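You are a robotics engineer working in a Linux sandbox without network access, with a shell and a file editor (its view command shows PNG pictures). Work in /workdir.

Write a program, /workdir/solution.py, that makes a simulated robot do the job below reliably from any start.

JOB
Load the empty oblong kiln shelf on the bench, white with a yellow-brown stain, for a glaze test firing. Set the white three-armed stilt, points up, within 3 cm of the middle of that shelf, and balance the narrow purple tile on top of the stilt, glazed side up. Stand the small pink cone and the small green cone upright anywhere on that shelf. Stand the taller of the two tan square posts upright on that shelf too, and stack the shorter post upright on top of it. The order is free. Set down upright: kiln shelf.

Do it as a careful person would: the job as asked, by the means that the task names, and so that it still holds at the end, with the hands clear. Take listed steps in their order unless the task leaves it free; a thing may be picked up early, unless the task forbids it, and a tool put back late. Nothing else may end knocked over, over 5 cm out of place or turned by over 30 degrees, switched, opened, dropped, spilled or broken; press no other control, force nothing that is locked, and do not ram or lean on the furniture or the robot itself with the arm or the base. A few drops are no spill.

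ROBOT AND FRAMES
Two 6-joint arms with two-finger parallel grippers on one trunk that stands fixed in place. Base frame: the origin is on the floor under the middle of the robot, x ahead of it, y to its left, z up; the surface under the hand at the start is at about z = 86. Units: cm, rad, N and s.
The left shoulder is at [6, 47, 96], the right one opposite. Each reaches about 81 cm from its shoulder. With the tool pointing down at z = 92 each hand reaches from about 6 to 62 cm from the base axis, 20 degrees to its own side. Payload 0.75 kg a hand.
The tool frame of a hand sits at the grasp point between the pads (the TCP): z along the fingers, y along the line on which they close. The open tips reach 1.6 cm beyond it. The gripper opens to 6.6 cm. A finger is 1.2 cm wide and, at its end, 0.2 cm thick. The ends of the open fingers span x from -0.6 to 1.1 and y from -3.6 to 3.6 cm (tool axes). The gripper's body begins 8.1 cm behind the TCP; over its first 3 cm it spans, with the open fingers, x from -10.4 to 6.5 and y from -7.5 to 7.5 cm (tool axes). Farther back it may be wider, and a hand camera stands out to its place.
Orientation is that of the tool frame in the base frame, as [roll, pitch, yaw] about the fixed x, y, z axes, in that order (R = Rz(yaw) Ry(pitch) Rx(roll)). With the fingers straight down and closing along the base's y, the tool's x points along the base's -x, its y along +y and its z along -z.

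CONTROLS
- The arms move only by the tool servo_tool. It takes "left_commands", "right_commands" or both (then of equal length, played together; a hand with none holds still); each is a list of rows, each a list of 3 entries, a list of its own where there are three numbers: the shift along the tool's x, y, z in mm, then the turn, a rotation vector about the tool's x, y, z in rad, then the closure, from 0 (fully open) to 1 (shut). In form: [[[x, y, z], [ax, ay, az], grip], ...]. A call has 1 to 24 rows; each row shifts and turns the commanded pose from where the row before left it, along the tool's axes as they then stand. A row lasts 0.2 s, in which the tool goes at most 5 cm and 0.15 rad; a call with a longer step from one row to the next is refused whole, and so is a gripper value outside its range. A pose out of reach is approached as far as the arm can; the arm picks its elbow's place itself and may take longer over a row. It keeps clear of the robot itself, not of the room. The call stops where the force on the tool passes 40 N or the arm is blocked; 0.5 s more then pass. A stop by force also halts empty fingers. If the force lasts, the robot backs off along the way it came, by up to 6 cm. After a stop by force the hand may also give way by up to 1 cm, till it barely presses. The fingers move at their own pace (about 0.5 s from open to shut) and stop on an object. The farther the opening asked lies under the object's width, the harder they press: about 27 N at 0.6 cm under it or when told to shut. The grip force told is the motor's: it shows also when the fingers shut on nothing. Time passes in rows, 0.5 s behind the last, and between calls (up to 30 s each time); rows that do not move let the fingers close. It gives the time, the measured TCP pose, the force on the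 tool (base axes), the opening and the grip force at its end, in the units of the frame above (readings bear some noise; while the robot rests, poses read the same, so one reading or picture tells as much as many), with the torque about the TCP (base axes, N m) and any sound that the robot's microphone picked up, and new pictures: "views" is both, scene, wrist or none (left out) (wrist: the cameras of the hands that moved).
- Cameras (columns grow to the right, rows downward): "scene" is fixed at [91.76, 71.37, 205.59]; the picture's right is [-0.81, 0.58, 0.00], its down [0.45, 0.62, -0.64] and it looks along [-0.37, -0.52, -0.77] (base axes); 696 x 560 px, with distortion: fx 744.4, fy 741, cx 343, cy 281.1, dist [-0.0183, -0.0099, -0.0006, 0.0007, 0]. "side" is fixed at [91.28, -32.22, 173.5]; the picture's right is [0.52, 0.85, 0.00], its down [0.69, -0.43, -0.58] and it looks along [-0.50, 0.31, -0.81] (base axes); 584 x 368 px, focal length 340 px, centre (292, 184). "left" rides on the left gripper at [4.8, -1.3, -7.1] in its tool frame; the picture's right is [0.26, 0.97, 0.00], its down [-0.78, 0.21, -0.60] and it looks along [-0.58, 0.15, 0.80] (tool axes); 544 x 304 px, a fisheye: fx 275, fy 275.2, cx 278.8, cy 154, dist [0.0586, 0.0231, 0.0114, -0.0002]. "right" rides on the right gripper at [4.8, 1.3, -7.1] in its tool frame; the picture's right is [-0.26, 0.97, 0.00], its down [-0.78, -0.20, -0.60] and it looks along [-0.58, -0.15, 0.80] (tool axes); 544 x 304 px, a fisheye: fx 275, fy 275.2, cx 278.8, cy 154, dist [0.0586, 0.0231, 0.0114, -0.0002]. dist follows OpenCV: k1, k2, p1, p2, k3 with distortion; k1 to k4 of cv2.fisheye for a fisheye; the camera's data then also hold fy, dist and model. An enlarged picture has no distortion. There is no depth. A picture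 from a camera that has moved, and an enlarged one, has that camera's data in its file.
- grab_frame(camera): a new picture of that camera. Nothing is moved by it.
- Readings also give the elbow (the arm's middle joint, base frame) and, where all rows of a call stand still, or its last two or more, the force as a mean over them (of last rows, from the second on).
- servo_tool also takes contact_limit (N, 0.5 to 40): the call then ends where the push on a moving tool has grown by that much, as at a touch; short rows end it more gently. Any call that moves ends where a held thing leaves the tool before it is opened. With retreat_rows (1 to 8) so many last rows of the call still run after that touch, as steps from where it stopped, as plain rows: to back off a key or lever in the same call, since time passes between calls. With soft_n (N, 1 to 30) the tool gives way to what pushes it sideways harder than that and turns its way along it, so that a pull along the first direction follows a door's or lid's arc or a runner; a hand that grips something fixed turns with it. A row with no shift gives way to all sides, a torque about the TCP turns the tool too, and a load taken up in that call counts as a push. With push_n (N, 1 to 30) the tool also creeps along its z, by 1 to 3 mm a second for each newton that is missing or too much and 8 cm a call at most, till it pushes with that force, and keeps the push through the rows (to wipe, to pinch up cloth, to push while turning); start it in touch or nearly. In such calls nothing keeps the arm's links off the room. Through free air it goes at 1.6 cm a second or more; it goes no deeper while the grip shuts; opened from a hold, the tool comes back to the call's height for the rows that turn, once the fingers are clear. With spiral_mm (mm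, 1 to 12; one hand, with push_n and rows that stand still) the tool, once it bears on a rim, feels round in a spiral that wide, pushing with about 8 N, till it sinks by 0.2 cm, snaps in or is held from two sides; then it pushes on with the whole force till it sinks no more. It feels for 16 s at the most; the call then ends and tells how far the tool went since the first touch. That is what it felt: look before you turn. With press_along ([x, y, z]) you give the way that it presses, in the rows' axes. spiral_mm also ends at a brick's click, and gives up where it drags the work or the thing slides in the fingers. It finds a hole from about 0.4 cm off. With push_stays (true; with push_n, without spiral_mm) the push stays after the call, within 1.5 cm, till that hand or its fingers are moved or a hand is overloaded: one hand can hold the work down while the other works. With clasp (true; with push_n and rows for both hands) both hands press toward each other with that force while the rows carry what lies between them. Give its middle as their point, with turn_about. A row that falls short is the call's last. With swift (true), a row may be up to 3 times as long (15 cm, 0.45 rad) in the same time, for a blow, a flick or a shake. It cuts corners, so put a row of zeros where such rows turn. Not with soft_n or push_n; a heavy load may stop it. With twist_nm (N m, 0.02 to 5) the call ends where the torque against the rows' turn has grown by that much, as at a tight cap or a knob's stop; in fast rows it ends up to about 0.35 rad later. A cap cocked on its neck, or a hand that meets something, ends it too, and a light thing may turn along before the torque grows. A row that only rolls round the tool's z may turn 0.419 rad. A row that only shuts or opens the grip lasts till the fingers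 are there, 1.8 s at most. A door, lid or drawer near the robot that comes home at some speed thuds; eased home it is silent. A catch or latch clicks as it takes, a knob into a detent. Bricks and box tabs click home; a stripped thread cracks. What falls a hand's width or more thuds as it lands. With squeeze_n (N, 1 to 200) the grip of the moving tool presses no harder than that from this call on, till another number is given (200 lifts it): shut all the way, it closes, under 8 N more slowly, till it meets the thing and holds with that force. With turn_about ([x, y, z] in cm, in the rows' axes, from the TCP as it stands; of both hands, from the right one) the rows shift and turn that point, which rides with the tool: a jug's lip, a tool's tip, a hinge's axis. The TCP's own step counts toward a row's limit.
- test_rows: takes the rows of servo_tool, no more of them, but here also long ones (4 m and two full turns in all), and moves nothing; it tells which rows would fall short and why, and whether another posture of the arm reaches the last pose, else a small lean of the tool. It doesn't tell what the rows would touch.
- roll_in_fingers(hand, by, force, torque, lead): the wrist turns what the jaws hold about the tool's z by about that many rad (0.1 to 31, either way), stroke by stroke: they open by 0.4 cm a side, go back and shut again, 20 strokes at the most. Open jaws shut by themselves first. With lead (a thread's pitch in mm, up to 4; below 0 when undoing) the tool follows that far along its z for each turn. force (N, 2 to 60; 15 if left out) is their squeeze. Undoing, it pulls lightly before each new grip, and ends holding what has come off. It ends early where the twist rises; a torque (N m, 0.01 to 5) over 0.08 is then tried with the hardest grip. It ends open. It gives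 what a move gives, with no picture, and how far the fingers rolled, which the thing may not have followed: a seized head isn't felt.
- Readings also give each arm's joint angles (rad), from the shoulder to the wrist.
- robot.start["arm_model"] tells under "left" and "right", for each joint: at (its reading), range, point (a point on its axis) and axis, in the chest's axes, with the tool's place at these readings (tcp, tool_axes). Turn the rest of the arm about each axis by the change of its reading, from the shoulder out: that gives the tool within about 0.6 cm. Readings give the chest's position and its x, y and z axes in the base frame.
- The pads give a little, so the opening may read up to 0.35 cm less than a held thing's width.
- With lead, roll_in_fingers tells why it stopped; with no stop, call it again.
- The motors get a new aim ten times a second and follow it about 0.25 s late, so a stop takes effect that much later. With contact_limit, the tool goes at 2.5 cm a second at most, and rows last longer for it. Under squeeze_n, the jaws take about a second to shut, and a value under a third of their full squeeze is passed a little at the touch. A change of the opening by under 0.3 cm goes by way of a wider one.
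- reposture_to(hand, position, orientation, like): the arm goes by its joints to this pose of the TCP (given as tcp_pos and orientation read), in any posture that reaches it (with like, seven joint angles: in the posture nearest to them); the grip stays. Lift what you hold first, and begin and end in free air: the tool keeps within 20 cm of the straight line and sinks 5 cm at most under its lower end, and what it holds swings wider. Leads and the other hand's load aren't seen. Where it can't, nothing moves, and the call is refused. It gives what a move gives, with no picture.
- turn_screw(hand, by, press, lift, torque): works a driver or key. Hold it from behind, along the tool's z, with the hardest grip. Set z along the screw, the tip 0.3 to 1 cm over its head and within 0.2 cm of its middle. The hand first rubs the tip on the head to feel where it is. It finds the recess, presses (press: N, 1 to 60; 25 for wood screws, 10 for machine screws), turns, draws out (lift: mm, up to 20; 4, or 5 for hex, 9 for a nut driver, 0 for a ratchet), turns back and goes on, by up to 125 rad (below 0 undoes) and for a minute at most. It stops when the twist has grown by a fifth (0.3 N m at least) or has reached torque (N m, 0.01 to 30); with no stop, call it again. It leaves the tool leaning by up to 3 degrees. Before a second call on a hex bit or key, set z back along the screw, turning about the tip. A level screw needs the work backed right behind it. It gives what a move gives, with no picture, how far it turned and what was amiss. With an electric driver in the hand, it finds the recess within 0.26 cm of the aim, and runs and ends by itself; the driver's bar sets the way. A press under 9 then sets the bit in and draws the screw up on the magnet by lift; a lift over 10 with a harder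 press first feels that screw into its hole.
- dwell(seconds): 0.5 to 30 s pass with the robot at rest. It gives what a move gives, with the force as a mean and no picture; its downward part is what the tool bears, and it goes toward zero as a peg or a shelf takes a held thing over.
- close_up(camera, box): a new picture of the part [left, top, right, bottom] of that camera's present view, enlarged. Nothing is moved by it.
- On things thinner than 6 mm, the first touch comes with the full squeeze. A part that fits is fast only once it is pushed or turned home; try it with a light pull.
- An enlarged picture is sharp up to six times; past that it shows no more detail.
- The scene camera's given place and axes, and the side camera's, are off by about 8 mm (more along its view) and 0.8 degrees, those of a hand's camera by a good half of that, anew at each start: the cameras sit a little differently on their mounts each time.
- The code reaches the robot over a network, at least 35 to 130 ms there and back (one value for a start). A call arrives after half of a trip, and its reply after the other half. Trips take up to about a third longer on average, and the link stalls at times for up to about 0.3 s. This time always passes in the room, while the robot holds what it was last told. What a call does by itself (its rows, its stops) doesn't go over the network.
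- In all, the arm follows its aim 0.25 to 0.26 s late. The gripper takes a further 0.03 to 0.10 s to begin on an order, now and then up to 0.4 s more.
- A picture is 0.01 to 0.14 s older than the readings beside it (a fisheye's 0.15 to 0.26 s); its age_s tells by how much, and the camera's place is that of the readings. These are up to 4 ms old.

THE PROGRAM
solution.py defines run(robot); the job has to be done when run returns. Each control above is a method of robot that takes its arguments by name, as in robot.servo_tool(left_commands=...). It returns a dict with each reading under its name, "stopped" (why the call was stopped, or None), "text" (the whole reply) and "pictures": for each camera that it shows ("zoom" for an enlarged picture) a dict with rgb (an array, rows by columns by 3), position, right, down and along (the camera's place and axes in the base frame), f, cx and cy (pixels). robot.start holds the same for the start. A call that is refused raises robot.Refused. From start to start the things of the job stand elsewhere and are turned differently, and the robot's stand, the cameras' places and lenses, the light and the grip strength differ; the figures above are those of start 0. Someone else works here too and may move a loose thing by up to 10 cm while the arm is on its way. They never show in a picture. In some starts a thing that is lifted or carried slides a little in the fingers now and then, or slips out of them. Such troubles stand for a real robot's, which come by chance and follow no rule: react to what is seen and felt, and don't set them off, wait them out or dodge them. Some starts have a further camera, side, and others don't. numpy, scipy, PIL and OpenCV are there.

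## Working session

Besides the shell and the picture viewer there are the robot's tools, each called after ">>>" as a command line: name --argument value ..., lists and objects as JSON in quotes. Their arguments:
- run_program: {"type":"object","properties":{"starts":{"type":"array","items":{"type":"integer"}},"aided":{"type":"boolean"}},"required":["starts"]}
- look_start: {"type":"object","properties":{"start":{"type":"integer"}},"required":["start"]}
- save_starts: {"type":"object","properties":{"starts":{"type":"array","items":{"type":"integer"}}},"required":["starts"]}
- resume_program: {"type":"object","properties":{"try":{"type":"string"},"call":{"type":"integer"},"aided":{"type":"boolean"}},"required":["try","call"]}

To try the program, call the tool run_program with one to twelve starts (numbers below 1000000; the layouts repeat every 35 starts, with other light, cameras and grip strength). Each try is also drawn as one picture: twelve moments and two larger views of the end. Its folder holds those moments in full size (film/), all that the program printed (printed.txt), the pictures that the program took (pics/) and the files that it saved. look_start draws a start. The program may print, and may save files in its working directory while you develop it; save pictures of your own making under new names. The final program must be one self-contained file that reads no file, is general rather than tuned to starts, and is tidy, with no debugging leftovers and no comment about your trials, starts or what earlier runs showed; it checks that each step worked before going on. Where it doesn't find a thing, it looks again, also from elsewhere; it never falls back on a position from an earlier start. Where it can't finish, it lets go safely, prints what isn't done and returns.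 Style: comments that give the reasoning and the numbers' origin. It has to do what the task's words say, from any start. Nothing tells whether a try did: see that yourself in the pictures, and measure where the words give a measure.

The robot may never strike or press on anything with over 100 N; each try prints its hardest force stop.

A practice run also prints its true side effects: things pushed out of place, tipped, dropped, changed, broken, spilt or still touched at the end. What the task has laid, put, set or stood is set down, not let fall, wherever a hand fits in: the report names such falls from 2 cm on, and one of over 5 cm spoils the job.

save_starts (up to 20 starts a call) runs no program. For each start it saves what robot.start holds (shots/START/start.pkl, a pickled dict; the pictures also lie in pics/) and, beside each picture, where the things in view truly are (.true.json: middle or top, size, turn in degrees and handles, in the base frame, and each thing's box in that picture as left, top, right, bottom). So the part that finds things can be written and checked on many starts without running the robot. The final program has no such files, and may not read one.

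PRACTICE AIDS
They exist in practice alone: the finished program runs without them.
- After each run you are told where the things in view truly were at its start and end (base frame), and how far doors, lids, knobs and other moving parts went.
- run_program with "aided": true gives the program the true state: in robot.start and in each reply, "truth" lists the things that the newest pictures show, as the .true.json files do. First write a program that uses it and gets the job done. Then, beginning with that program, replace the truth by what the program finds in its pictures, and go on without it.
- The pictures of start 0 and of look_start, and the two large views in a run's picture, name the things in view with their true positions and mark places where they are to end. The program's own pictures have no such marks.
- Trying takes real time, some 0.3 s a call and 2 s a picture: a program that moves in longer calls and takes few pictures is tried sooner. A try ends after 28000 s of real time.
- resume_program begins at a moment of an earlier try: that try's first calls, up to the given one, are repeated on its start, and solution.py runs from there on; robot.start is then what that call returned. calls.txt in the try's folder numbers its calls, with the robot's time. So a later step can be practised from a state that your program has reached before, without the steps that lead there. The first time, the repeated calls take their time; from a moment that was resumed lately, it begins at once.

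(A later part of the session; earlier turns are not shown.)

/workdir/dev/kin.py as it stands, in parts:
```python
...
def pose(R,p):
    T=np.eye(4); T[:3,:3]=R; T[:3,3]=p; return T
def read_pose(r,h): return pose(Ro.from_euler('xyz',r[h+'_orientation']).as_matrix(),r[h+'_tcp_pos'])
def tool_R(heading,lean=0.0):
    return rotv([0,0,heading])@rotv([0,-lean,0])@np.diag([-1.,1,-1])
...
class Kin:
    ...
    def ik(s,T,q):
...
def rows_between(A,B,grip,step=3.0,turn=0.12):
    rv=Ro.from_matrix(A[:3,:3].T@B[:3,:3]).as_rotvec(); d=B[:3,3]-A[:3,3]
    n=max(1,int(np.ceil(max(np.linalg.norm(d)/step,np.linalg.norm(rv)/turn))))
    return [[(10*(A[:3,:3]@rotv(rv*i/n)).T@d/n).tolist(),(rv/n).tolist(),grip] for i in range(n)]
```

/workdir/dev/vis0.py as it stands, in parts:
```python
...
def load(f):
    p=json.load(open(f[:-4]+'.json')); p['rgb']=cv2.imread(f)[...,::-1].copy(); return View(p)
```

View /workdir/dev/v.png

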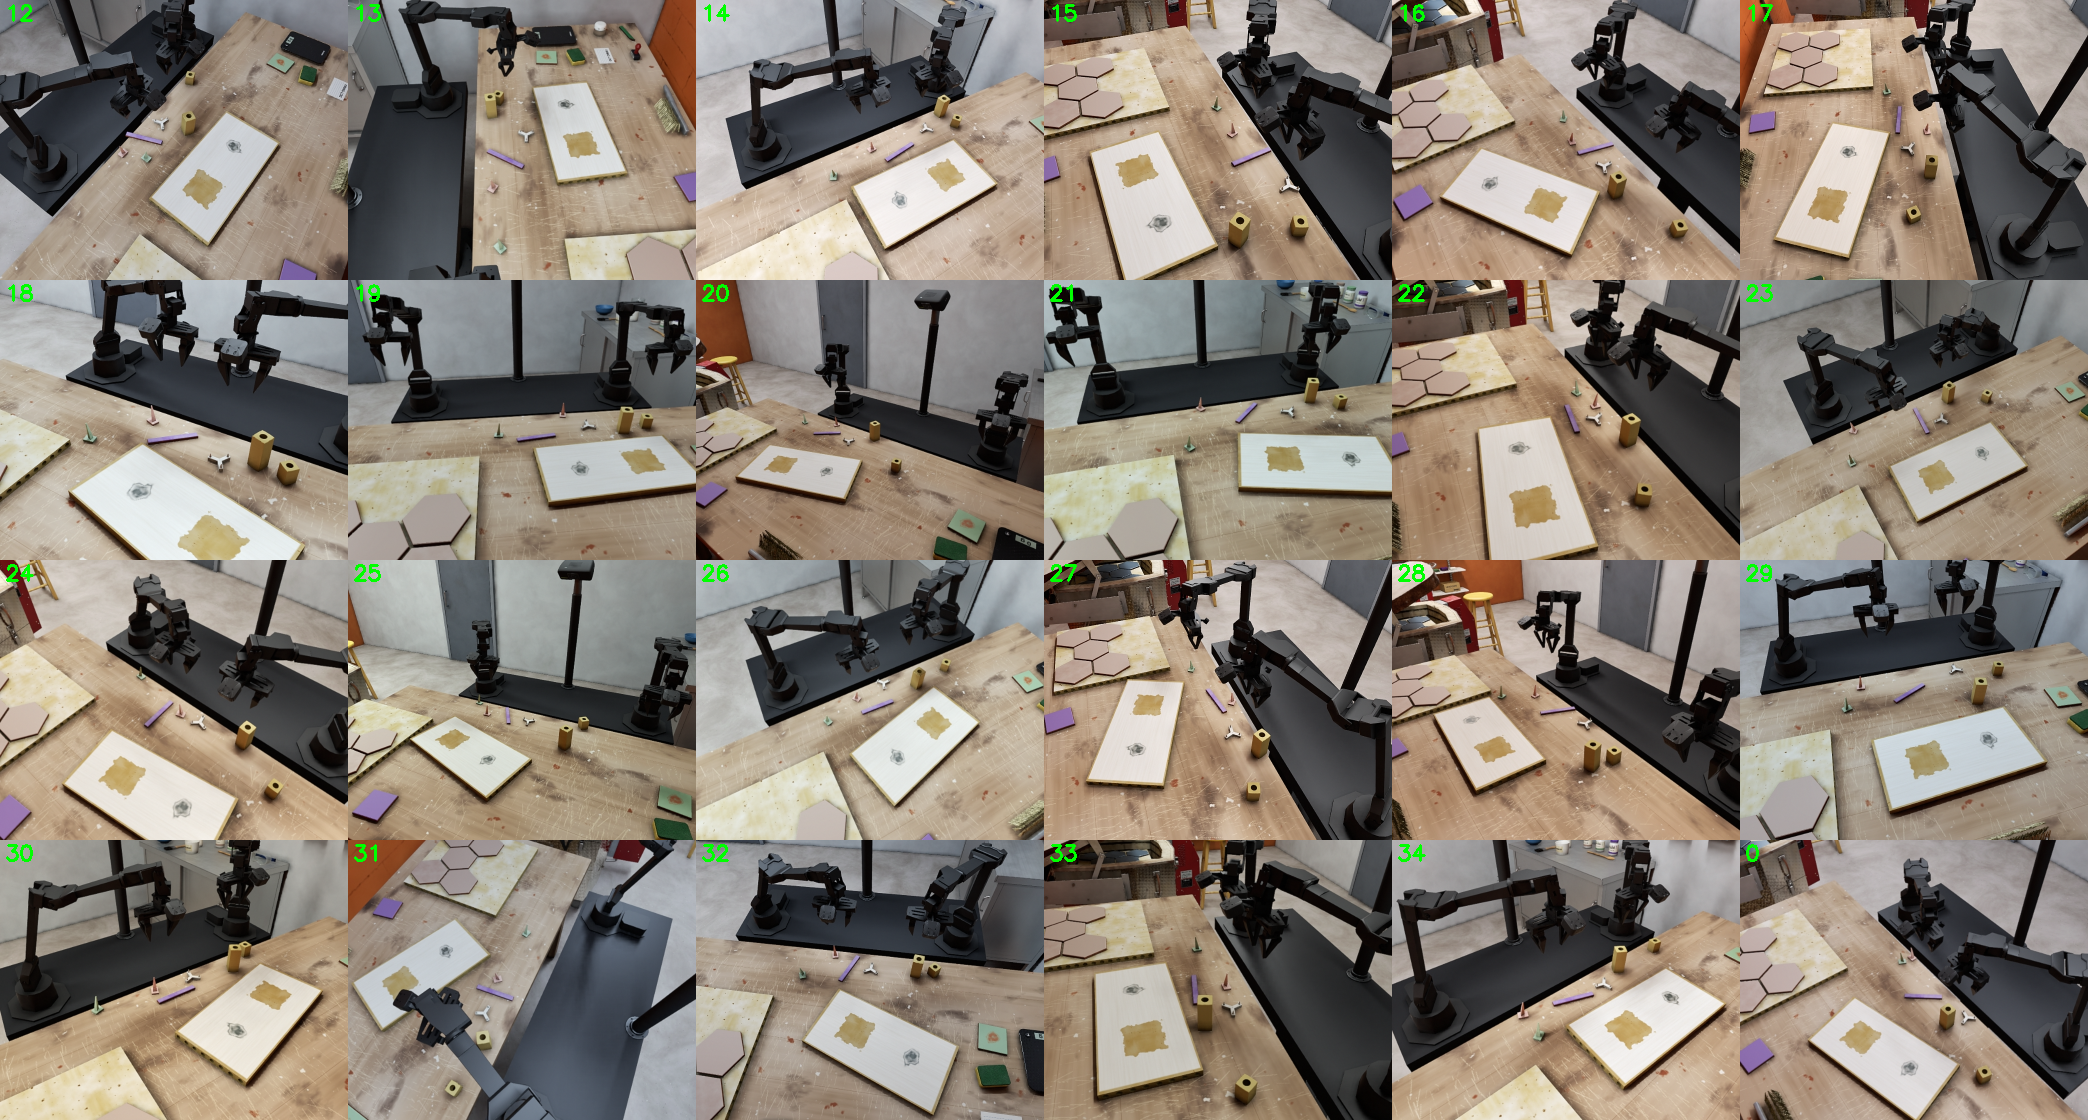

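```bash
cd /workdir; cat > dev/exp2.py <<'E'
def run(robot):
    rng=np.random.default_rng(int(robot.start['pictures']['scene']['position'][0]*100))
    log=[]; st=robot.start; t0=time.time()
    cmd={h:read_pose(st,h) for h in ('left','right')}
    K={h:Kin(st,h) for h in cmd}
    def go(h,T,g=0.0):
        rows=rows_between(cmd[h],T,g)+[[[0,0,0],[0,0,0],g]]*2
        for i in range(0,len(rows),24):
            r=robot.servo_tool(**{h+'_commands':rows[i:i+24]})
            if r['stopped']: print('stopped',r['stopped'])
        cmd[h]=T
        return r
    truth=st['truth']
    shelf=[t for t in truth if 'top' in t][0]
    def park(o,sy):
        go(o,pose(cmd[o][:3,:3],np.r_[cmd[o][:2,3],max(112,cmd[o][2,3])]))
        go(o,pose(tool_R(sy*1.0),[22,sy*70,114]))
    park('left',1); park('right',-1)
    tiles={}
    for cam in ('scene',):
        full=robot.grab_frame(camera=cam)['pictures'][cam]; H,W=full['rgb'].shape[:2]
        tiles[cam]=[full]+[robot.close_up(camera=cam,box=[int(i*(W-240)/2),int(j*(H-194)/2),int(i*(W-240)/2)+240,int(j*(H-194)/2)+194])['pictures']['zoom'] for i in range(3) for j in range(3)]
    def rec(h,r,prev):
        z=robot.close_up(camera=h,box=[60,0,484,304])['pictures']['zoom']
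        log.append(dict(h=h,cmd=cmd[h],prev=prev,r={k:v for k,v in r.items() if k not in('pictures','truth')},pic=z))
    obst=[np.array(t['centre'][:2]) for t in truth if 'post' in t['name']]
    for h,o,sy in (('left','right',1),('right','left',-1)):
        sh=np.array([6,47*sy,0.]); n=0; tries=0
        while n<9 and tries<3000:
            far=n>=5; tries+=1
            if far: xy=np.array(shelf['top'][:2])+rng.normal(0,1,2)*[5,7]+[-3,sy*5]; z=102; lean=rng.uniform(0.1,0.7)
            else: xy=np.array([rng.uniform(28,46),shelf['top'][1]-8+sy*rng.uniform(-8,32)]); z=102; lean=rng.uniform(0,0.6)*(n%2)
            az=np.arctan2(xy[1]-sh[1],xy[0]-sh[0])
            hd=az+rng.uniform(-1,1)*(0.4 if far else 1.8)
            T=pose(tool_R(hd,lean),[*xy,z])
            q=K[h].ik(T,[np.abs(az)*np.sign(-sy*az),0.3,1.0,0,1.5,0])
            if q is None or q[2]<0.25 or abs(q[3])>1.5 or abs(q[5])>2.3: continue
            body=T[:3,3]-T[:3,2]*10
            if min(np.linalg.norm(body[:2]-p) for p in obst)<15 or min(np.linalg.norm(xy-p) for p in obst)<8: continue
            prev=cmd[h]
            go(h,pose(T[:3,:3],T[:3,3]+[0,0,3]))
            r=go(h,T); n+=1; rec(h,r,prev)
            prev=cmd[h]; r=go(h,pose(T[:3,:3],[*xy,97]),0.0 if n%3 else 0.7); rec(h,r,prev)
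            if n%2: 
                prev=cmd[h]; r=go(h,pose(T[:3,:3],[*xy,96.0 if not far else 95]+T[:3,1]*1.0),0.0); rec(h,r,prev)
            go(h,pose(T[:3,:3],T[:3,3]+[0,0,3]))
        park(h,sy)
    pickle.dump(dict(start=st,log=log,tiles=tiles),open('log.pkl','wb'))
    print('real',time.time()-t0)
E
cat dev/kin.py dev/exp2.py > solution.py
```

```text
(no output)
```

>>> run_program --starts '[7,11,20,21,29,31]' --aided true

```text
start 7: the program ran to its end; ended at 128 s after 82 calls; force stops 1, the hardest at 40 N; side effects: none; picture: runs/006_start7/film.png
truly, at the start (base frame, cm): kiln stilt middle [34.5, -14.9, 87.2], turned 69.0 degrees; half kiln shelf top [64.5, -14.5, 88.2], turned -72.0 degrees; liner tile middle [42.0, -22.4, 86.5], turned -87.0 degrees; firing cone middle [32.0, -46.8, 87.1], turned 103.0 degrees; guard cone middle [29.8, -40.2, 87.1], turned -110.0 degrees; kiln post middle [35.0, 7.3, 91.1], turned 19.0 degrees; short kiln post middle [39.6, 16.3, 88.5], turned -136.0 degrees; guard cone tip middle [29.8, -40.3, 89.5], turned to 0.0 degrees (shut 0.0, open 95.0); firing cone tip middle [32.0, -46.7, 89.5], turned to 0.0 degrees (shut 0.0, open 95.0); square tile middle [57.0, 47.0, 86.5], turned -96.0 degrees; kitchen scale tare button middle [54.4, 59.5, 87.9], slid to -0.0 (shut 0.0, open 0.2); kitchen scale middle [63.0, 65.0, 86.9], turned -90.0 degrees; sponge middle [71.0, 45.0, 87.6]; half kiln shelf middle [64.5, -14.5, 87.1], turned -72.0 degrees
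truly, at the end (base frame, cm): kiln stilt middle [34.5, -14.9, 87.2], turned 69.0 degrees; half kiln shelf top [64.5, -14.5, 88.2], turned -72.0 degrees; liner tile middle [42.0, -22.4, 86.5], turned -87.0 degrees; firing cone middle [32.0, -46.8, 87.1], turned 103.0 degrees; guard cone middle [29.8, -40.2, 87.1], turned -110.0 degrees; kiln post middle [35.0, 7.3, 91.1], turned 19.0 degrees; short kiln post middle [39.6, 16.3, 88.5], turned -136.0 degrees; firing cone tip middle [32.0, -46.7, 89.5], turned to 0.0 degrees (shut 0.0, open 95.0); guard cone tip middle [29.8, -40.3, 89.5], turned to 0.0 degrees (shut 0.0, open 95.0); kitchen scale tare button middle [54.4, 59.5, 87.9], slid to -0.0 (shut 0.0, open 0.2)
truly, parts that move: guard cone tip turns from 0 (shut) to 95 (open) degrees: 0 at the start, 0 to 0 on the way, 0 at the end; firing cone tip turns from 0 (shut) to 95 (open) degrees: 0 at the start, 0 to 0 on the way, 0 at the end; kitchen scale tare button slides from 0 (shut) to 2 (open) mm: -0 at the start, -0 to -0 on the way, -0 at the end; second kiln isolator lever turns from -40 (shut) to 40 (open) degrees: 40 at the start, 40 to 40 on the way, 40 at the end
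stopped stopped in row 3 (right hand): the force on the tool passed its limit at 40 N (the readings are from after the stop); the commanded pose is now the measured one
real 335.40554785728455

start 11: the program ran to its end; ended at 229 s after 150 calls; force stops 0; side effects: none; picture: runs/006_start11/film.png
truly, at the start (base frame, cm): kiln stilt middle [40.0, -2.7, 87.2], turned -9.0 degrees; half kiln shelf top [70.6, -10.2, 88.2], turned 106.0 degrees; liner tile middle [46.0, -26.3, 86.5], turned 83.0 degrees; firing cone middle [31.1, -19.4, 87.1], turned -50.0 degrees; guard cone middle [45.4, -45.9, 87.1], turned -141.0 degrees; kiln post middle [32.2, 14.2, 91.1], turned -45.0 degrees; short kiln post middle [42.5, 24.2, 88.5], turned -119.0 degrees; firing cone tip middle [31.2, -19.5, 89.5], turned to 0.0 degrees (shut 0.0, open 95.0); guard cone tip middle [45.3, -46.0, 89.5], turned to 0.0 degrees (shut 0.0, open 95.0)
truly, at the end (base frame, cm): kiln stilt middle [40.0, -2.7, 87.2], turned -9.0 degrees; half kiln shelf top [70.6, -10.2, 88.2], turned 106.0 degrees; liner tile middle [46.0, -26.3, 86.5], turned 83.0 degrees; firing cone middle [31.1, -19.4, 87.1], turned -50.0 degrees; guard cone middle [45.4, -45.9, 87.1], turned -141.0 degrees; kiln post middle [32.2, 14.2, 91.1], turned -45.0 degrees; short kiln post middle [42.5, 24.2, 88.5], turned -119.0 degrees; firing cone tip middle [31.2, -19.5, 89.5], turned to 0.0 degrees (shut 0.0, open 95.0); guard cone tip middle [45.3, -46.0, 89.5], turned to 0.0 degrees (shut 0.0, open 95.0); half kiln shelf middle [70.6, -10.2, 87.1], turned 106.0 degrees
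truly, parts that move: firing cone tip turns from 0 (shut) to 95 (open) degrees: 0 at the start, 0 to 0 on the way, 0 at the end; guard cone tip turns from 0 (shut) to 95 (open) degrees: 0 at the start, 0 to 0 on the way, 0 at the end; kitchen scale tare button slides from 0 (shut) to 2 (open) mm: -0 at the start, -0 to -0 on the way, -0 at the end
real 361.113632440567

start 20: the program ran to its end; ended at 118 s after 82 calls; force stops 0; side effects: none; picture: runs/006_start20/film.png
truly, at the start (base frame, cm): kiln stilt middle [37.1, -18.8, 87.2], turned 151.0 degrees; half kiln shelf top [67.9, -23.0, 88.2], turned 108.0 degrees; liner tile middle [37.3, -34.4, 86.5], turned 126.0 degrees; firing cone middle [27.0, -35.9, 87.1], turned -35.0 degrees; guard cone middle [35.1, -54.1, 87.1], turned -107.0 degrees; kiln post middle [27.2, -9.2, 91.1], turned 67.0 degrees; short kiln post middle [43.4, 12.1, 88.5], turned -84.0 degrees; firing cone tip middle [27.1, -35.9, 89.5], turned to 0.0 degrees (shut 0.0, open 95.0); square tile middle [57.0, 47.0, 86.5], turned -96.0 degrees; kitchen scale tare button middle [54.4, 59.5, 87.9], slid to -0.0 (shut 0.0, open 0.2); guard cone tip middle [35.1, -54.2, 89.5], turned to 0.0 degrees (shut 0.0, open 95.0); kitchen scale middle [63.0, 65.0, 86.9], turned -90.0 degrees; sponge middle [71.0, 45.0, 87.6]
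truly, at the end (base frame, cm): kiln stilt middle [37.1, -18.8, 87.2], turned 151.0 degrees; half kiln shelf top [67.9, -23.0, 88.2], turned 108.0 degrees; liner tile middle [37.3, -34.4, 86.5], turned 126.0 degrees; firing cone middle [27.0, -35.9, 87.1], turned -35.0 degrees; guard cone middle [35.1, -54.1, 87.1], turned -107.0 degrees; kiln post middle [27.2, -9.2, 91.1], turned 67.0 degrees; short kiln post middle [43.4, 12.1, 88.5], turned -84.0 degrees; guard cone tip middle [35.1, -54.2, 89.5], turned to 0.0 degrees (shut 0.0, open 95.0); firing cone tip middle [27.1, -35.9, 89.5], turned to 0.0 degrees (shut 0.0, open 95.0); kitchen scale tare button middle [54.4, 59.5, 87.9], slid to -0.0 (shut 0.0, open 0.2)
truly, parts that move: firing cone tip turns from 0 (shut) to 95 (open) degrees: 0 at the start, 0 to 0 on the way, 0 at the end; kitchen scale tare button slides from 0 (shut) to 2 (open) mm: -0 at the start, -0 to -0 on the way, -0 at the end; guard cone tip turns from 0 (shut) to 95 (open) degrees: 0 at the start, 0 to 0 on the way, 0 at the end
real 361.3104679584503

start 21: the program ran to its end; ended at 222 s after 147 calls; force stops 2, the hardest at 40 N; side effects: none; picture: runs/006_start21/film.png
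truly, at the start (base frame, cm): kiln stilt middle [35.3, 26.0, 87.2], turned 128.0 degrees; half kiln shelf top [63.8, 21.6, 88.2], turned 74.0 degrees; liner tile middle [31.8, 8.7, 86.5], turned 133.0 degrees; firing cone middle [24.6, -9.1, 87.1], turned 26.0 degrees; guard cone middle [46.9, -17.2, 87.1], turned 28.0 degrees; kiln post middle [29.2, 37.8, 91.1], turned -20.0 degrees; short kiln post middle [36.2, 47.7, 88.5], turned -85.0 degrees; half kiln shelf middle [63.8, 21.6, 87.1], turned 74.0 degrees; guard cone tip middle [47.0, -17.1, 89.5], turned to 0.0 degrees (shut 0.0, open 95.0)
truly, at the end (base frame, cm): kiln stilt middle [35.3, 26.0, 87.2], turned 128.0 degrees; half kiln shelf top [63.8, 21.6, 88.2], turned 74.0 degrees; liner tile middle [31.8, 8.7, 86.5], turned 133.0 degrees; firing cone middle [24.6, -9.1, 87.1], turned 26.0 degrees; guard cone middle [46.9, -17.2, 87.1], turned 28.0 degrees; kiln post middle [29.2, 37.8, 91.1], turned -20.0 degrees; short kiln post middle [36.2, 47.7, 88.5], turned -85.0 degrees; square tile middle [57.0, 72.0, 86.5], turned -96.0 degrees
truly, parts that move: guard cone tip turns from 0 (shut) to 95 (open) degrees: 0 at the start, 0 to 0 on the way, 0 at the end; firing cone tip turns from 0 (shut) to 95 (open) degrees: 0 at the start, 0 to 0 on the way, 0 at the end; kitchen scale tare button slides from 0 (shut) to 2 (open) mm: -0 at the start, -0 to -0 on the way, -0 at the end
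stopped stopped in row 3 (right hand): the force on the tool passed its limit at 40 N (the readings are from after the stop); the commanded pose is now the measured one
stopped stopped in row 3 (right hand): the force on the tool passed its limit at 40 N (the readings are from after the stop); the commanded pose is now the measured one
real 353.93165159225464

start 29: the program ran to its end; ended at 240 s after 150 calls; force stops 1, the hardest at 40 N; side effects: none; picture: runs/006_start29/film.png
truly, at the start (base frame, cm): kiln stilt middle [29.2, 22.8, 87.2], turned 179.0 degrees; half kiln shelf top [70.6, 6.7, 88.2], turned 92.0 degrees; liner tile middle [38.8, -0.1, 86.5], turned -64.0 degrees; firing cone middle [30.0, -18.5, 87.1], turned 83.0 degrees; guard cone middle [40.9, -25.1, 87.1], turned 108.0 degrees; kiln post middle [49.8, 23.8, 91.1], turned 163.0 degrees; short kiln post middle [36.3, 39.4, 88.5], turned -17.0 degrees; firing cone tip middle [30.0, -18.4, 89.5], turned to 0.0 degrees (shut 0.0, open 95.0); guard cone tip middle [40.9, -25.0, 89.5], turned to 0.0 degrees (shut 0.0, open 95.0)
truly, at the end (base frame, cm): kiln stilt middle [29.2, 22.8, 87.2], turned 179.0 degrees; half kiln shelf top [70.6, 6.7, 88.2], turned 92.0 degrees; liner tile middle [38.8, -0.1, 86.5], turned -64.0 degrees; firing cone middle [30.0, -18.5, 87.1], turned 83.0 degrees; guard cone middle [40.9, -25.1, 87.1], turned 108.0 degrees; kiln post middle [49.8, 23.8, 91.1], turned 163.0 degrees; short kiln post middle [36.3, 39.4, 88.5], turned -17.0 degrees
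truly, parts that move: firing cone tip turns from 0 (shut) to 95 (open) degrees: 0 at the start, 0 to 0 on the way, 0 at the end; guard cone tip turns from 0 (shut) to 95 (open) degrees: 0 at the start, 0 to 0 on the way, 0 at the end; kitchen scale tare button slides from 0 (shut) to 2 (open) mm: -0 at the start, -0 to -0 on the way, -0 at the end
stopped stopped in row 21 (right hand): the force on the tool passed its limit at 40 N (the readings are from after the stop); the commanded pose is now the measured one
real 372.18814492225647

start 31: the program ran to its end; ended at 185 s after 149 calls; force stops 2, the hardest at 40 N; side effects: none; picture: runs/006_start31/film.png
truly, at the start (base frame, cm): kiln stilt middle [34.8, 20.0, 87.2], turned 23.0 degrees; half kiln shelf top [65.5, 13.6, 88.2], turned -115.0 degrees; liner tile middle [34.5, 10.4, 86.5], turned 4.0 degrees; firing cone middle [36.2, 4.7, 87.1], turned 41.0 degrees; guard cone middle [34.8, -20.9, 87.1], turned -103.0 degrees; kiln post middle [28.5, 29.8, 91.1], turned 34.0 degrees; short kiln post middle [30.7, 47.5, 88.5], turned -97.0 degrees; firing cone tip middle [36.3, 4.8, 89.5], turned to 0.0 degrees (shut 0.0, open 95.0); guard cone tip middle [34.8, -21.0, 89.5], turned to 0.0 degrees (shut 0.0, open 95.0); half kiln shelf middle [65.5, 13.6, 87.1], turned -115.0 degrees
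truly, at the end (base frame, cm): kiln stilt middle [34.8, 20.0, 87.2], turned 23.0 degrees; half kiln shelf top [65.5, 13.6, 88.2], turned -115.0 degrees; liner tile middle [34.5, 10.4, 86.5], turned 4.0 degrees; firing cone middle [36.2, 4.7, 87.1], turned 41.0 degrees; guard cone middle [34.8, -20.9, 87.1], turned -103.0 degrees; kiln post middle [28.5, 29.8, 91.1], turned 34.0 degrees; short kiln post middle [30.7, 47.5, 88.5], turned -97.0 degrees; square tile middle [57.0, 72.0, 86.5], turned -96.0 degrees
truly, parts that move: firing cone tip turns from 0 (shut) to 95 (open) degrees: 0 at the start, 0 to 0 on the way, 0 at the end; guard cone tip turns from 0 (shut) to 95 (open) degrees: 0 at the start, 0 to 0 on the way, 0 at the end; kitchen scale tare button slides from 0 (shut) to 2 (open) mm: -0 at the start, -0 to -0 on the way, -0 at the end
stopped stopped in row 3 (right hand): the force on the tool passed its limit at 40 N (the readings are from after the stop); the commanded pose is now the measured one
stopped stopped in row 3 (right hand): the force on the tool passed its limit at 40 N (the readings are from after the stop); the commanded pose is now the measured one
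real 225.4687523841858
```

```bash
cd /workdir; tail -n 3 runs/006*/printed.txt
```

```text
==> runs/006_start11/printed.txt <==
real 361.113632440567

==> runs/006_start20/printed.txt <==
real 361.3104679584503

==> runs/006_start21/printed.txt <==
stopped stopped in row 3 (right hand): the force on the tool passed its limit at 40 N (the readings are from after the stop); the commanded pose is now the measured one
stopped stopped in row 3 (right hand): the force on the tool passed its limit at 40 N (the readings are from after the stop); the commanded pose is now the measured one
real 353.93165159225464

==> runs/006_start29/printed.txt <==
stopped stopped in row 21 (right hand): the force on the tool passed its limit at 40 N (the readings are from after the stop); the commanded pose is now the measured one
real 372.18814492225647

==> runs/006_start31/printed.txt <==
stopped stopped in row 3 (right hand): the force on the tool passed its limit at 40 N (the readings are from after the stop); the commanded pose is now the measured one
stopped stopped in row 3 (right hand): the force on the tool passed its limit at 40 N (the readings are from after the stop); the commanded pose is now the measured one
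real 225.4687523841858

==> runs/006_start7/printed.txt <==
stopped stopped in row 3 (right hand): the force on the tool passed its limit at 40 N (the readings are from after the stop); the commanded pose is now the measured one
real 335.40554785728455
```

```bash
cd /workdir; cat > dev/an3.py <<'E'
import sys; sys.path.insert(0,'dev')
from kin import *
np.set_printoptions(precision=2,suppress=True,linewidth=170)
for s in (21,31):
    D=pickle.load(open(f'runs/006_start{s}/log.pkl','rb')); st=D['start']
    for L in D['log']:
        h=L['h']; r=L['r']; q=np.array(r[h+'_joint angles'])[J]
        if h=='left': continue
        Tr=read_pose(r,h)
        print(s,r['time_s'],Tr[:3,3],'read-cmd',np.round(Tr[:3,3]-L['cmd'][:3,3],2),q,r[h+'_force'],r['stopped'])
E
python3 dev/an3.py | awk 'NR<=24'; sed -n 70,100p runs/006_start21/calls.txt | tr '\n' ';'
```

```text
21 95.2 [ 41.55 -17.38 102.26] read-cmd [0.16 0.03 0.26] [ 0.7   0.37  1.19 -0.01  1.59  0.01] [4.9, 3.4, 8.4] None
21 96.6 [ 41.51 -17.44  97.49] read-cmd [ 0.12 -0.03  0.49] [ 0.7   0.37  1.34 -0.01  1.43  0.01] [3.5, 3.3, 6.5] None
21 97.8 [ 41.02 -16.87  96.41] read-cmd [ 0.26 -0.23  0.41] [ 0.71  0.38  1.37 -0.01  1.39  0.03] [3.5, 2.4, 7.4] None
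21 103.3 [ 41.36  -9.27 101.96] read-cmd [ 0.27 -0.11 -0.04] [ 0.76  0.46  1.07  0.14  1.46 -0.75] [6.1, 5.2, 7.3] None
21 104.7 [41.35 -9.29 97.24] read-cmd [ 0.26 -0.13  0.24] [ 0.77  0.46  1.22  0.14  1.3  -0.78] [3.7, 3.0, 7.4] None
21 109.8 [ 28.63  -2.52 101.01] read-cmd [ 0.03  0.19 -0.99] [ 1.1   0.54  0.96 -0.01  1.67  0.11] [7.9, 16.7, 7.7] None
21 111.2 [28.58 -2.7  95.97] read-cmd [-0.02  0.01 -1.03] [ 1.1   0.53  1.13 -0.01  1.5   0.11] [8.4, 15.5, 5.1] None
21 112.4 [27.87 -2.29 95.16] read-cmd [ 0.1  -0.12 -0.84] [ 1.12  0.53  1.16 -0.01  1.47  0.13] [7.0, 11.8, 3.5] None
21 118.5 [ 40.04  -4.05 101.52] read-cmd [ 0.01  0.1  -0.48] [ 1.03  0.52  1.04 -0.37  1.36  1.01] [4.7, 10.0, 6.7] None
21 120.0 [39.96 -4.2  97.02] read-cmd [-0.07 -0.05  0.02] [ 1.03  0.51  1.19 -0.39  1.22  1.07] [2.4, 6.2, 7.1] None
21 124.8 [ 28.45 -12.47 101.25] read-cmd [ 0.17  0.13 -0.75] [ 1.    0.2   1.47 -0.01  1.49  1.24] [7.6, 15.0, 5.5] None
21 126.2 [ 28.38 -12.66  97.29] read-cmd [ 0.1  -0.06  0.29] [ 1.    0.2   1.61 -0.01  1.33  1.24] [1.6, 4.4, 7.0] None
21 127.4 [ 28.6  -12.18  95.81] read-cmd [ 0.07 -0.55 -0.19] [ 1.    0.24  1.6  -0.01  1.32  1.25] [-7.4, -13.8, -1.7] None
21 146.4 [ 53.82  -0.58 100.67] read-cmd [ 0.04  0.29 -1.33] [ 0.81  0.74  0.75 -0.15  1.    0.22] [15.0, 16.1, 6.5] None
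21 147.8 [53.74 -0.84 95.53] read-cmd [-0.04  0.03 -1.47] [ 0.81  0.74  0.93 -0.17  0.84  0.25] [8.5, 8.6, 2.0] None
21 182.1 [52.77  0.65 98.97] read-cmd [ 1.14 -0.93 -3.03] [ 0.83  0.84  0.58 -0.12  1.15  0.18] [14.3, 15.4, 6.4] stopped in row 3 (right hand): the force on the tool passed its limit at 40 N (the readings are from after the stop); the commanded pose is now the measured one
21 183.5 [52.77  0.64 93.47] read-cmd [ 1.14 -0.94 -3.53] [ 0.83  0.84  0.78 -0.13  0.97  0.2 ] [16.5, 17.9, 4.2] None
21 184.7 [52.33  1.25 92.44] read-cmd [ 1.33 -1.11 -2.56] [ 0.84  0.83  0.82 -0.14  0.92  0.23] [4.4, 3.6, 3.7] None
21 189.3 [55.02  1.53 96.56] read-cmd [ 0.85 -0.91 -5.44] [ 0.8   0.91  0.56 -0.07  1.04  0.09] [-10.0, -10.8, -3.4] stopped in row 3 (right hand): the force on the tool passed its limit at 40 N (the readings are from after the stop); the commanded pose is now the measured one
21 190.7 [54.95  1.47 91.4 ] read-cmd [ 0.78 -0.97 -5.6 ] [ 0.8   0.9   0.75 -0.08  0.86  0.11] [17.2, 17.1, 3.5] None
21 209.7 [52.28  1.96 94.91] read-cmd [ 0.94 -0.69 -7.09] [ 0.76  0.88  0.66  0.2   1.06 -0.35] [28.6, 27.3, 3.6] None
21 211.1 [52.15  1.71 90.55] read-cmd [ 0.81 -0.94 -6.45] [ 0.76  0.86  0.84  0.23  0.88 -0.41] [22.0, 21.3, 1.2] None
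21 212.3 [51.83  1.69 89.56] read-cmd [ 1.37 -1.43 -5.44] [ 0.77  0.84  0.92  0.23  0.81 -0.41] [21.1, 16.4, 4.3] None
31 102.1 [ 31.66 -10.69 102.06] read-cmd [-0.19  0.03  0.06] [ 0.96  0.3   1.3  -0.01  1.54  0.78] [2.1, 3.1, 7.6] None
70 74.8 s servo_tool;71 77.0 s servo_tool;72 78.1 s servo_tool;73 78.2 s close_up;74 79.5 s servo_tool;75 79.6 s close_up;76 80.8 s servo_tool;77 80.8 s close_up;78 82.6 s servo_tool;79 84.1 s servo_tool;80 89.3 s servo_tool;81 94.0 s servo_tool;82 95.2 s servo_tool;83 95.2 s close_up;84 96.6 s servo_tool;85 96.6 s close_up;86 97.8 s servo_tool;87 97.8 s close_up;88 99.6 s servo_tool;89 102.2 s servo_tool;90 103.3 s servo_tool;91 103.4 s close_up;92 104.7 s servo_tool;93 104.8 s close_up;94 106.4 s servo_tool;95 108.6 s servo_tool;96 109.8 s servo_tool;97 109.8 s close_up;98 111.2 s servo_tool;99 111.2 s close_up;100 112.4 s servo_tool;
```

```bash
cd /workdir
cat > dev/p0_base.py <<'E'
import itertools

import cv2
import numpy as np
from scipy.spatial import ConvexHull
from scipy.spatial.transform import Rotation

BENCH_Z = 86.0
UP = np.array([0.0, 0.0, 1.0])
DEG = np.pi / 180


# ---------------------------------------------------------------------------
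# Poses are 4 x 4 matrices, lengths are in cm
# ---------------------------------------------------------------------------

def rot(vector):
    return cv2.Rodrigues(np.asarray(vector, float))[0]


def rotvec(matrix):
    return Rotation.from_matrix(matrix[:3, :3]).as_rotvec()


def pose(turn, place):
    result = np.eye(4)
    result[:3, :3], result[:3, 3] = turn, place
    return result


def flat_pose(x, y, z, yaw):
    return pose(rot([0, 0, yaw]), [x, y, z])


def inverse(frame):
    return pose(frame[:3, :3].T, -frame[:3, :3].T @ frame[:3, 3])


def apply(frame, points):
    return np.asarray(points, float) @ frame[:3, :3].T + frame[:3, 3]


def shifted(frame, shift):
    return pose(frame[:3, :3], frame[:3, 3] + shift)


def nudged(frame, step):
    """The frame shifted by step[:3] and turned about its own origin by step[3:], in base axes."""
    return pose(rot(step[3:6]) @ frame[:3, :3], frame[:3, 3] + step[:3])


def difference(frame, origin):
    """The step for which nudged(origin, step) is the frame."""
    return np.r_[frame[:3, 3] - origin[:3, 3], rotvec(frame[:3, :3] @ origin[:3, :3].T)]


def yaw_of(frame):
    return np.arctan2(frame[1, 0], frame[0, 0])


def wrap(angle, period=2 * np.pi):
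    return (angle + period / 2) % period - period / 2


def robust_fit(residuals, start, spread, scale, rounds=6):
    """Gauss-Newton with Cauchy weights and a prior of that spread round zero.

    Gives the parameters and their covariance; `scale` is the residuals' noise.
    """
    x, spread = np.array(start, float), np.asarray(spread, float)
    for _ in range(rounds):
        r = residuals(x)
        slopes = np.array([(residuals(x + 1e-4 * e) - r) / 1e-4 for e in np.eye(len(x))]).T
        weight = 1 / (1 + (r / (1.5 * scale)) ** 2) / scale ** 2
        normal = slopes.T @ (slopes * weight[:, None]) + np.diag(spread ** -2)
        x -= np.linalg.solve(normal, slopes.T @ (weight * r) + x / spread ** 2)
    return x, np.linalg.inv(normal)


E
cat > dev/p1_view.py <<'E'
# ---------------------------------------------------------------------------
# Pictures
# ---------------------------------------------------------------------------

def sample(image, pixels):
    """Interpolated values at an (a, b, 2) array of pixels; zero outside the image."""
    pixels = np.clip(pixels, -10, 1e4).astype(np.float32)
    return cv2.remap(image, pixels[..., 0], pixels[..., 1], cv2.INTER_LINEAR)


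def blur(image, sigma):
    return cv2.GaussianBlur(image, (0, 0), sigma)


def grow(mask, pixels):
    size = 2 * abs(int(pixels)) + 1
    work = cv2.dilate if pixels > 0 else cv2.erode
    return work(mask.astype(np.uint8), np.ones((size, size), np.uint8)) > 0


class View:
    """A picture with its lens and with the pose that we believe its camera had."""

    def __init__(self, picture):
        self.rgb = picture["rgb"].astype(np.float32)
        axes = np.array([picture["right"], picture["down"], picture["along"]], float).T
        self.frame = pose(Rotation.from_matrix(axes).as_matrix(), picture["position"])
        self.focal = np.array([picture["f"], picture.get("fy", picture["f"])], float)
        # The given centre counts from the first pixel's corner, arrays from its middle.
        self.centre = np.array([picture["cx"], picture["cy"]], float) - 0.5
        self.lens, self.dist = picture.get("model"), picture.get("dist")
        self.size = np.array(self.rgb.shape[1::-1])
        self.usable = np.ones(self.rgb.shape[:2], bool)

    def project(self, points, frame=None):
        frame = self.frame if frame is None else frame
        local = (np.asarray(points, float) - frame[:3, 3]) @ frame[:3, :3]
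        xy = local[..., :2] / np.maximum(local[..., 2:], 1e-2)
        if self.lens is not None:
            k = self.dist
            if self.lens == "fisheye":
                r = np.linalg.norm(xy, axis=-1, keepdims=True) + 1e-9
                t = np.arctan(r)
                xy = xy / r * t * (1 + k[0] * t ** 2 + k[1] * t ** 4 + k[2] * t ** 6 + k[3] * t ** 8)
            else:
                # Far outside the picture the polynomial would fold back into it.
                r2 = np.minimum((xy ** 2).sum(-1, keepdims=True), 1.5)
                x, y = xy[..., :1], xy[..., 1:]
                xy = xy * (1 + k[0] * r2 + k[1] * r2 ** 2 + k[4] * r2 ** 3) + np.concatenate(
                    [2 * k[2] * x * y + k[3] * (r2 + 2 * x * x),
                     k[2] * (r2 + 2 * y * y) + 2 * k[3] * x * y], -1)
        return xy * self.focal + self.centre

    def rays(self, pixels):
        """Base-frame directions through pixels of a picture without distortion."""
        xy = (np.asarray(pixels, float) - self.centre) / self.focal
        return np.concatenate([xy, np.ones_like(xy[..., :1])], -1) @ self.frame[:3, :3].T

    def at_height(self, pixels, z):
        rays = self.rays(pixels)
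        return self.frame[:3, 3] + rays * (z - self.frame[2, 3]) / np.minimum(rays[..., 2:], -1e-3)

    def shows(self, pixels, mask=None):
        """Which pixels lie in the picture and in the mask (by default, its usable part)."""
        pixels = np.round(np.clip(pixels, -1, 1e4)).astype(int)
        inside = ((pixels >= 0) & (pixels < self.size)).all(-1)
        pixels = pixels * inside[..., None]
        return inside & (self.usable if mask is None else mask)[pixels[..., 1], pixels[..., 0]]

    def pixels_per_cm(self, point):
        return self.focal[0] / max((point - self.frame[:3, 3]) @ self.frame[:3, 2], 1.0)


def stitch(whole, tiles):
    """One large picture from close-ups of a fixed camera.

    Each close-up has an exposure of its own, so its broad shading is taken from the whole picture.
    """
    focal = np.mean([tile.focal[0] for tile in tiles])
    low = np.min([-tile.centre / tile.focal for tile in tiles], 0)
    high = np.max([(tile.size - 1 - tile.centre) / tile.focal for tile in tiles], 0)
    size = np.ceil((high - low) * focal).astype(int)
    total, weights = np.zeros((size[1], size[0], 3), np.float32), np.zeros(size[::-1], np.float32)
    for tile in tiles:
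        grid = np.stack(np.meshgrid(np.arange(tile.size[0]), np.arange(tile.size[1])), -1)
        pixels = whole.project(whole.frame[:3, 3] + tile.rays(grid))
        coarse, seen = sample(whole.rgb, pixels), grow(whole.shows(pixels), -4)
        matched = np.empty_like(tile.rgb)
        levels = np.linspace(1, 99, 25)
        for c in range(3):
            have = np.r_[0, np.percentile(blur(tile.rgb[..., c], 1.5)[seen], levels), 256]
            want = np.r_[0, np.percentile(coarse[..., c][seen], levels), 256]
            curve = np.polyfit(have[:-1], want[:-1], 2)
            matched[..., c] = np.polyval(curve, np.minimum(tile.rgb[..., c], have[-2] + 30))
        zoom = focal / tile.focal
        warp = np.c_[np.diag(zoom), -low * focal - tile.centre * zoom]
        # Weights that fade toward a tile's border hide the seams.
        weight = (np.minimum(grid, tile.size - 1 - grid).min(-1).clip(0, 20)).astype(np.float32)
        total += cv2.warpAffine(matched * weight[..., None], warp, tuple(size))
        weights += cv2.warpAffine(weight, warp, tuple(size))
    axes = whole.frame[:3, :3].T
    view = View(dict(rgb=(total / np.maximum(weights, 1e-3)[..., None]).clip(0, 255),
                     right=axes[0], down=axes[1], along=axes[2], position=whole.frame[:3, 3],
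                     f=focal, cx=0.5 - low[0] * focal, cy=0.5 - low[1] * focal))
    view.usable = weights > 0.5
    return view


E
cat > dev/build.sh <<'E'
#!/bin/sh
cd /workdir; cat dev/p[0-9]_*.py > dev/lib.py; cat dev/lib.py "$@" > solution.py
E
chmod +x dev/build.sh; cat dev/p[0-9]_*.py > dev/lib.py; cat > dev/an4.py <<'E'
import sys; sys.path.insert(0,'/workdir/dev')
from lib import *
import pickle,time
out=[]
for s in (20,31):
    D=pickle.load(open(f'runs/006_start{s}/log.pkl','rb'))
    T=[View(p) for p in D['tiles']['scene']]
    t=time.time(); v=stitch(T[0],T[1:]); print(time.time()-t,v.size,v.focal)
    g=np.stack(np.meshgrid(np.arange(-60,50,.1),np.arange(18,90,.1)),-1)[...,::-1]
    o=sample(v.rgb,v.project(np.concatenate([g,np.full(g.shape[:2]+(1,),86)],-1)))
    out.append(o)
cv2.imwrite('dev/v.png',np.vstack(out)[...,::-1])
E
python3 dev/an4.py
```

```text
4.039918661117554 [2018 1627] [1386.47777778 1386.47777778]
3.768770694732666 [2016 1626] [1506.46666667 1506.46666667][ WARN:0@9.100] global loadsave.cpp:1063 imwrite_ Unsupported depth image for selected encoder is fallbacked to CV_8U.
```

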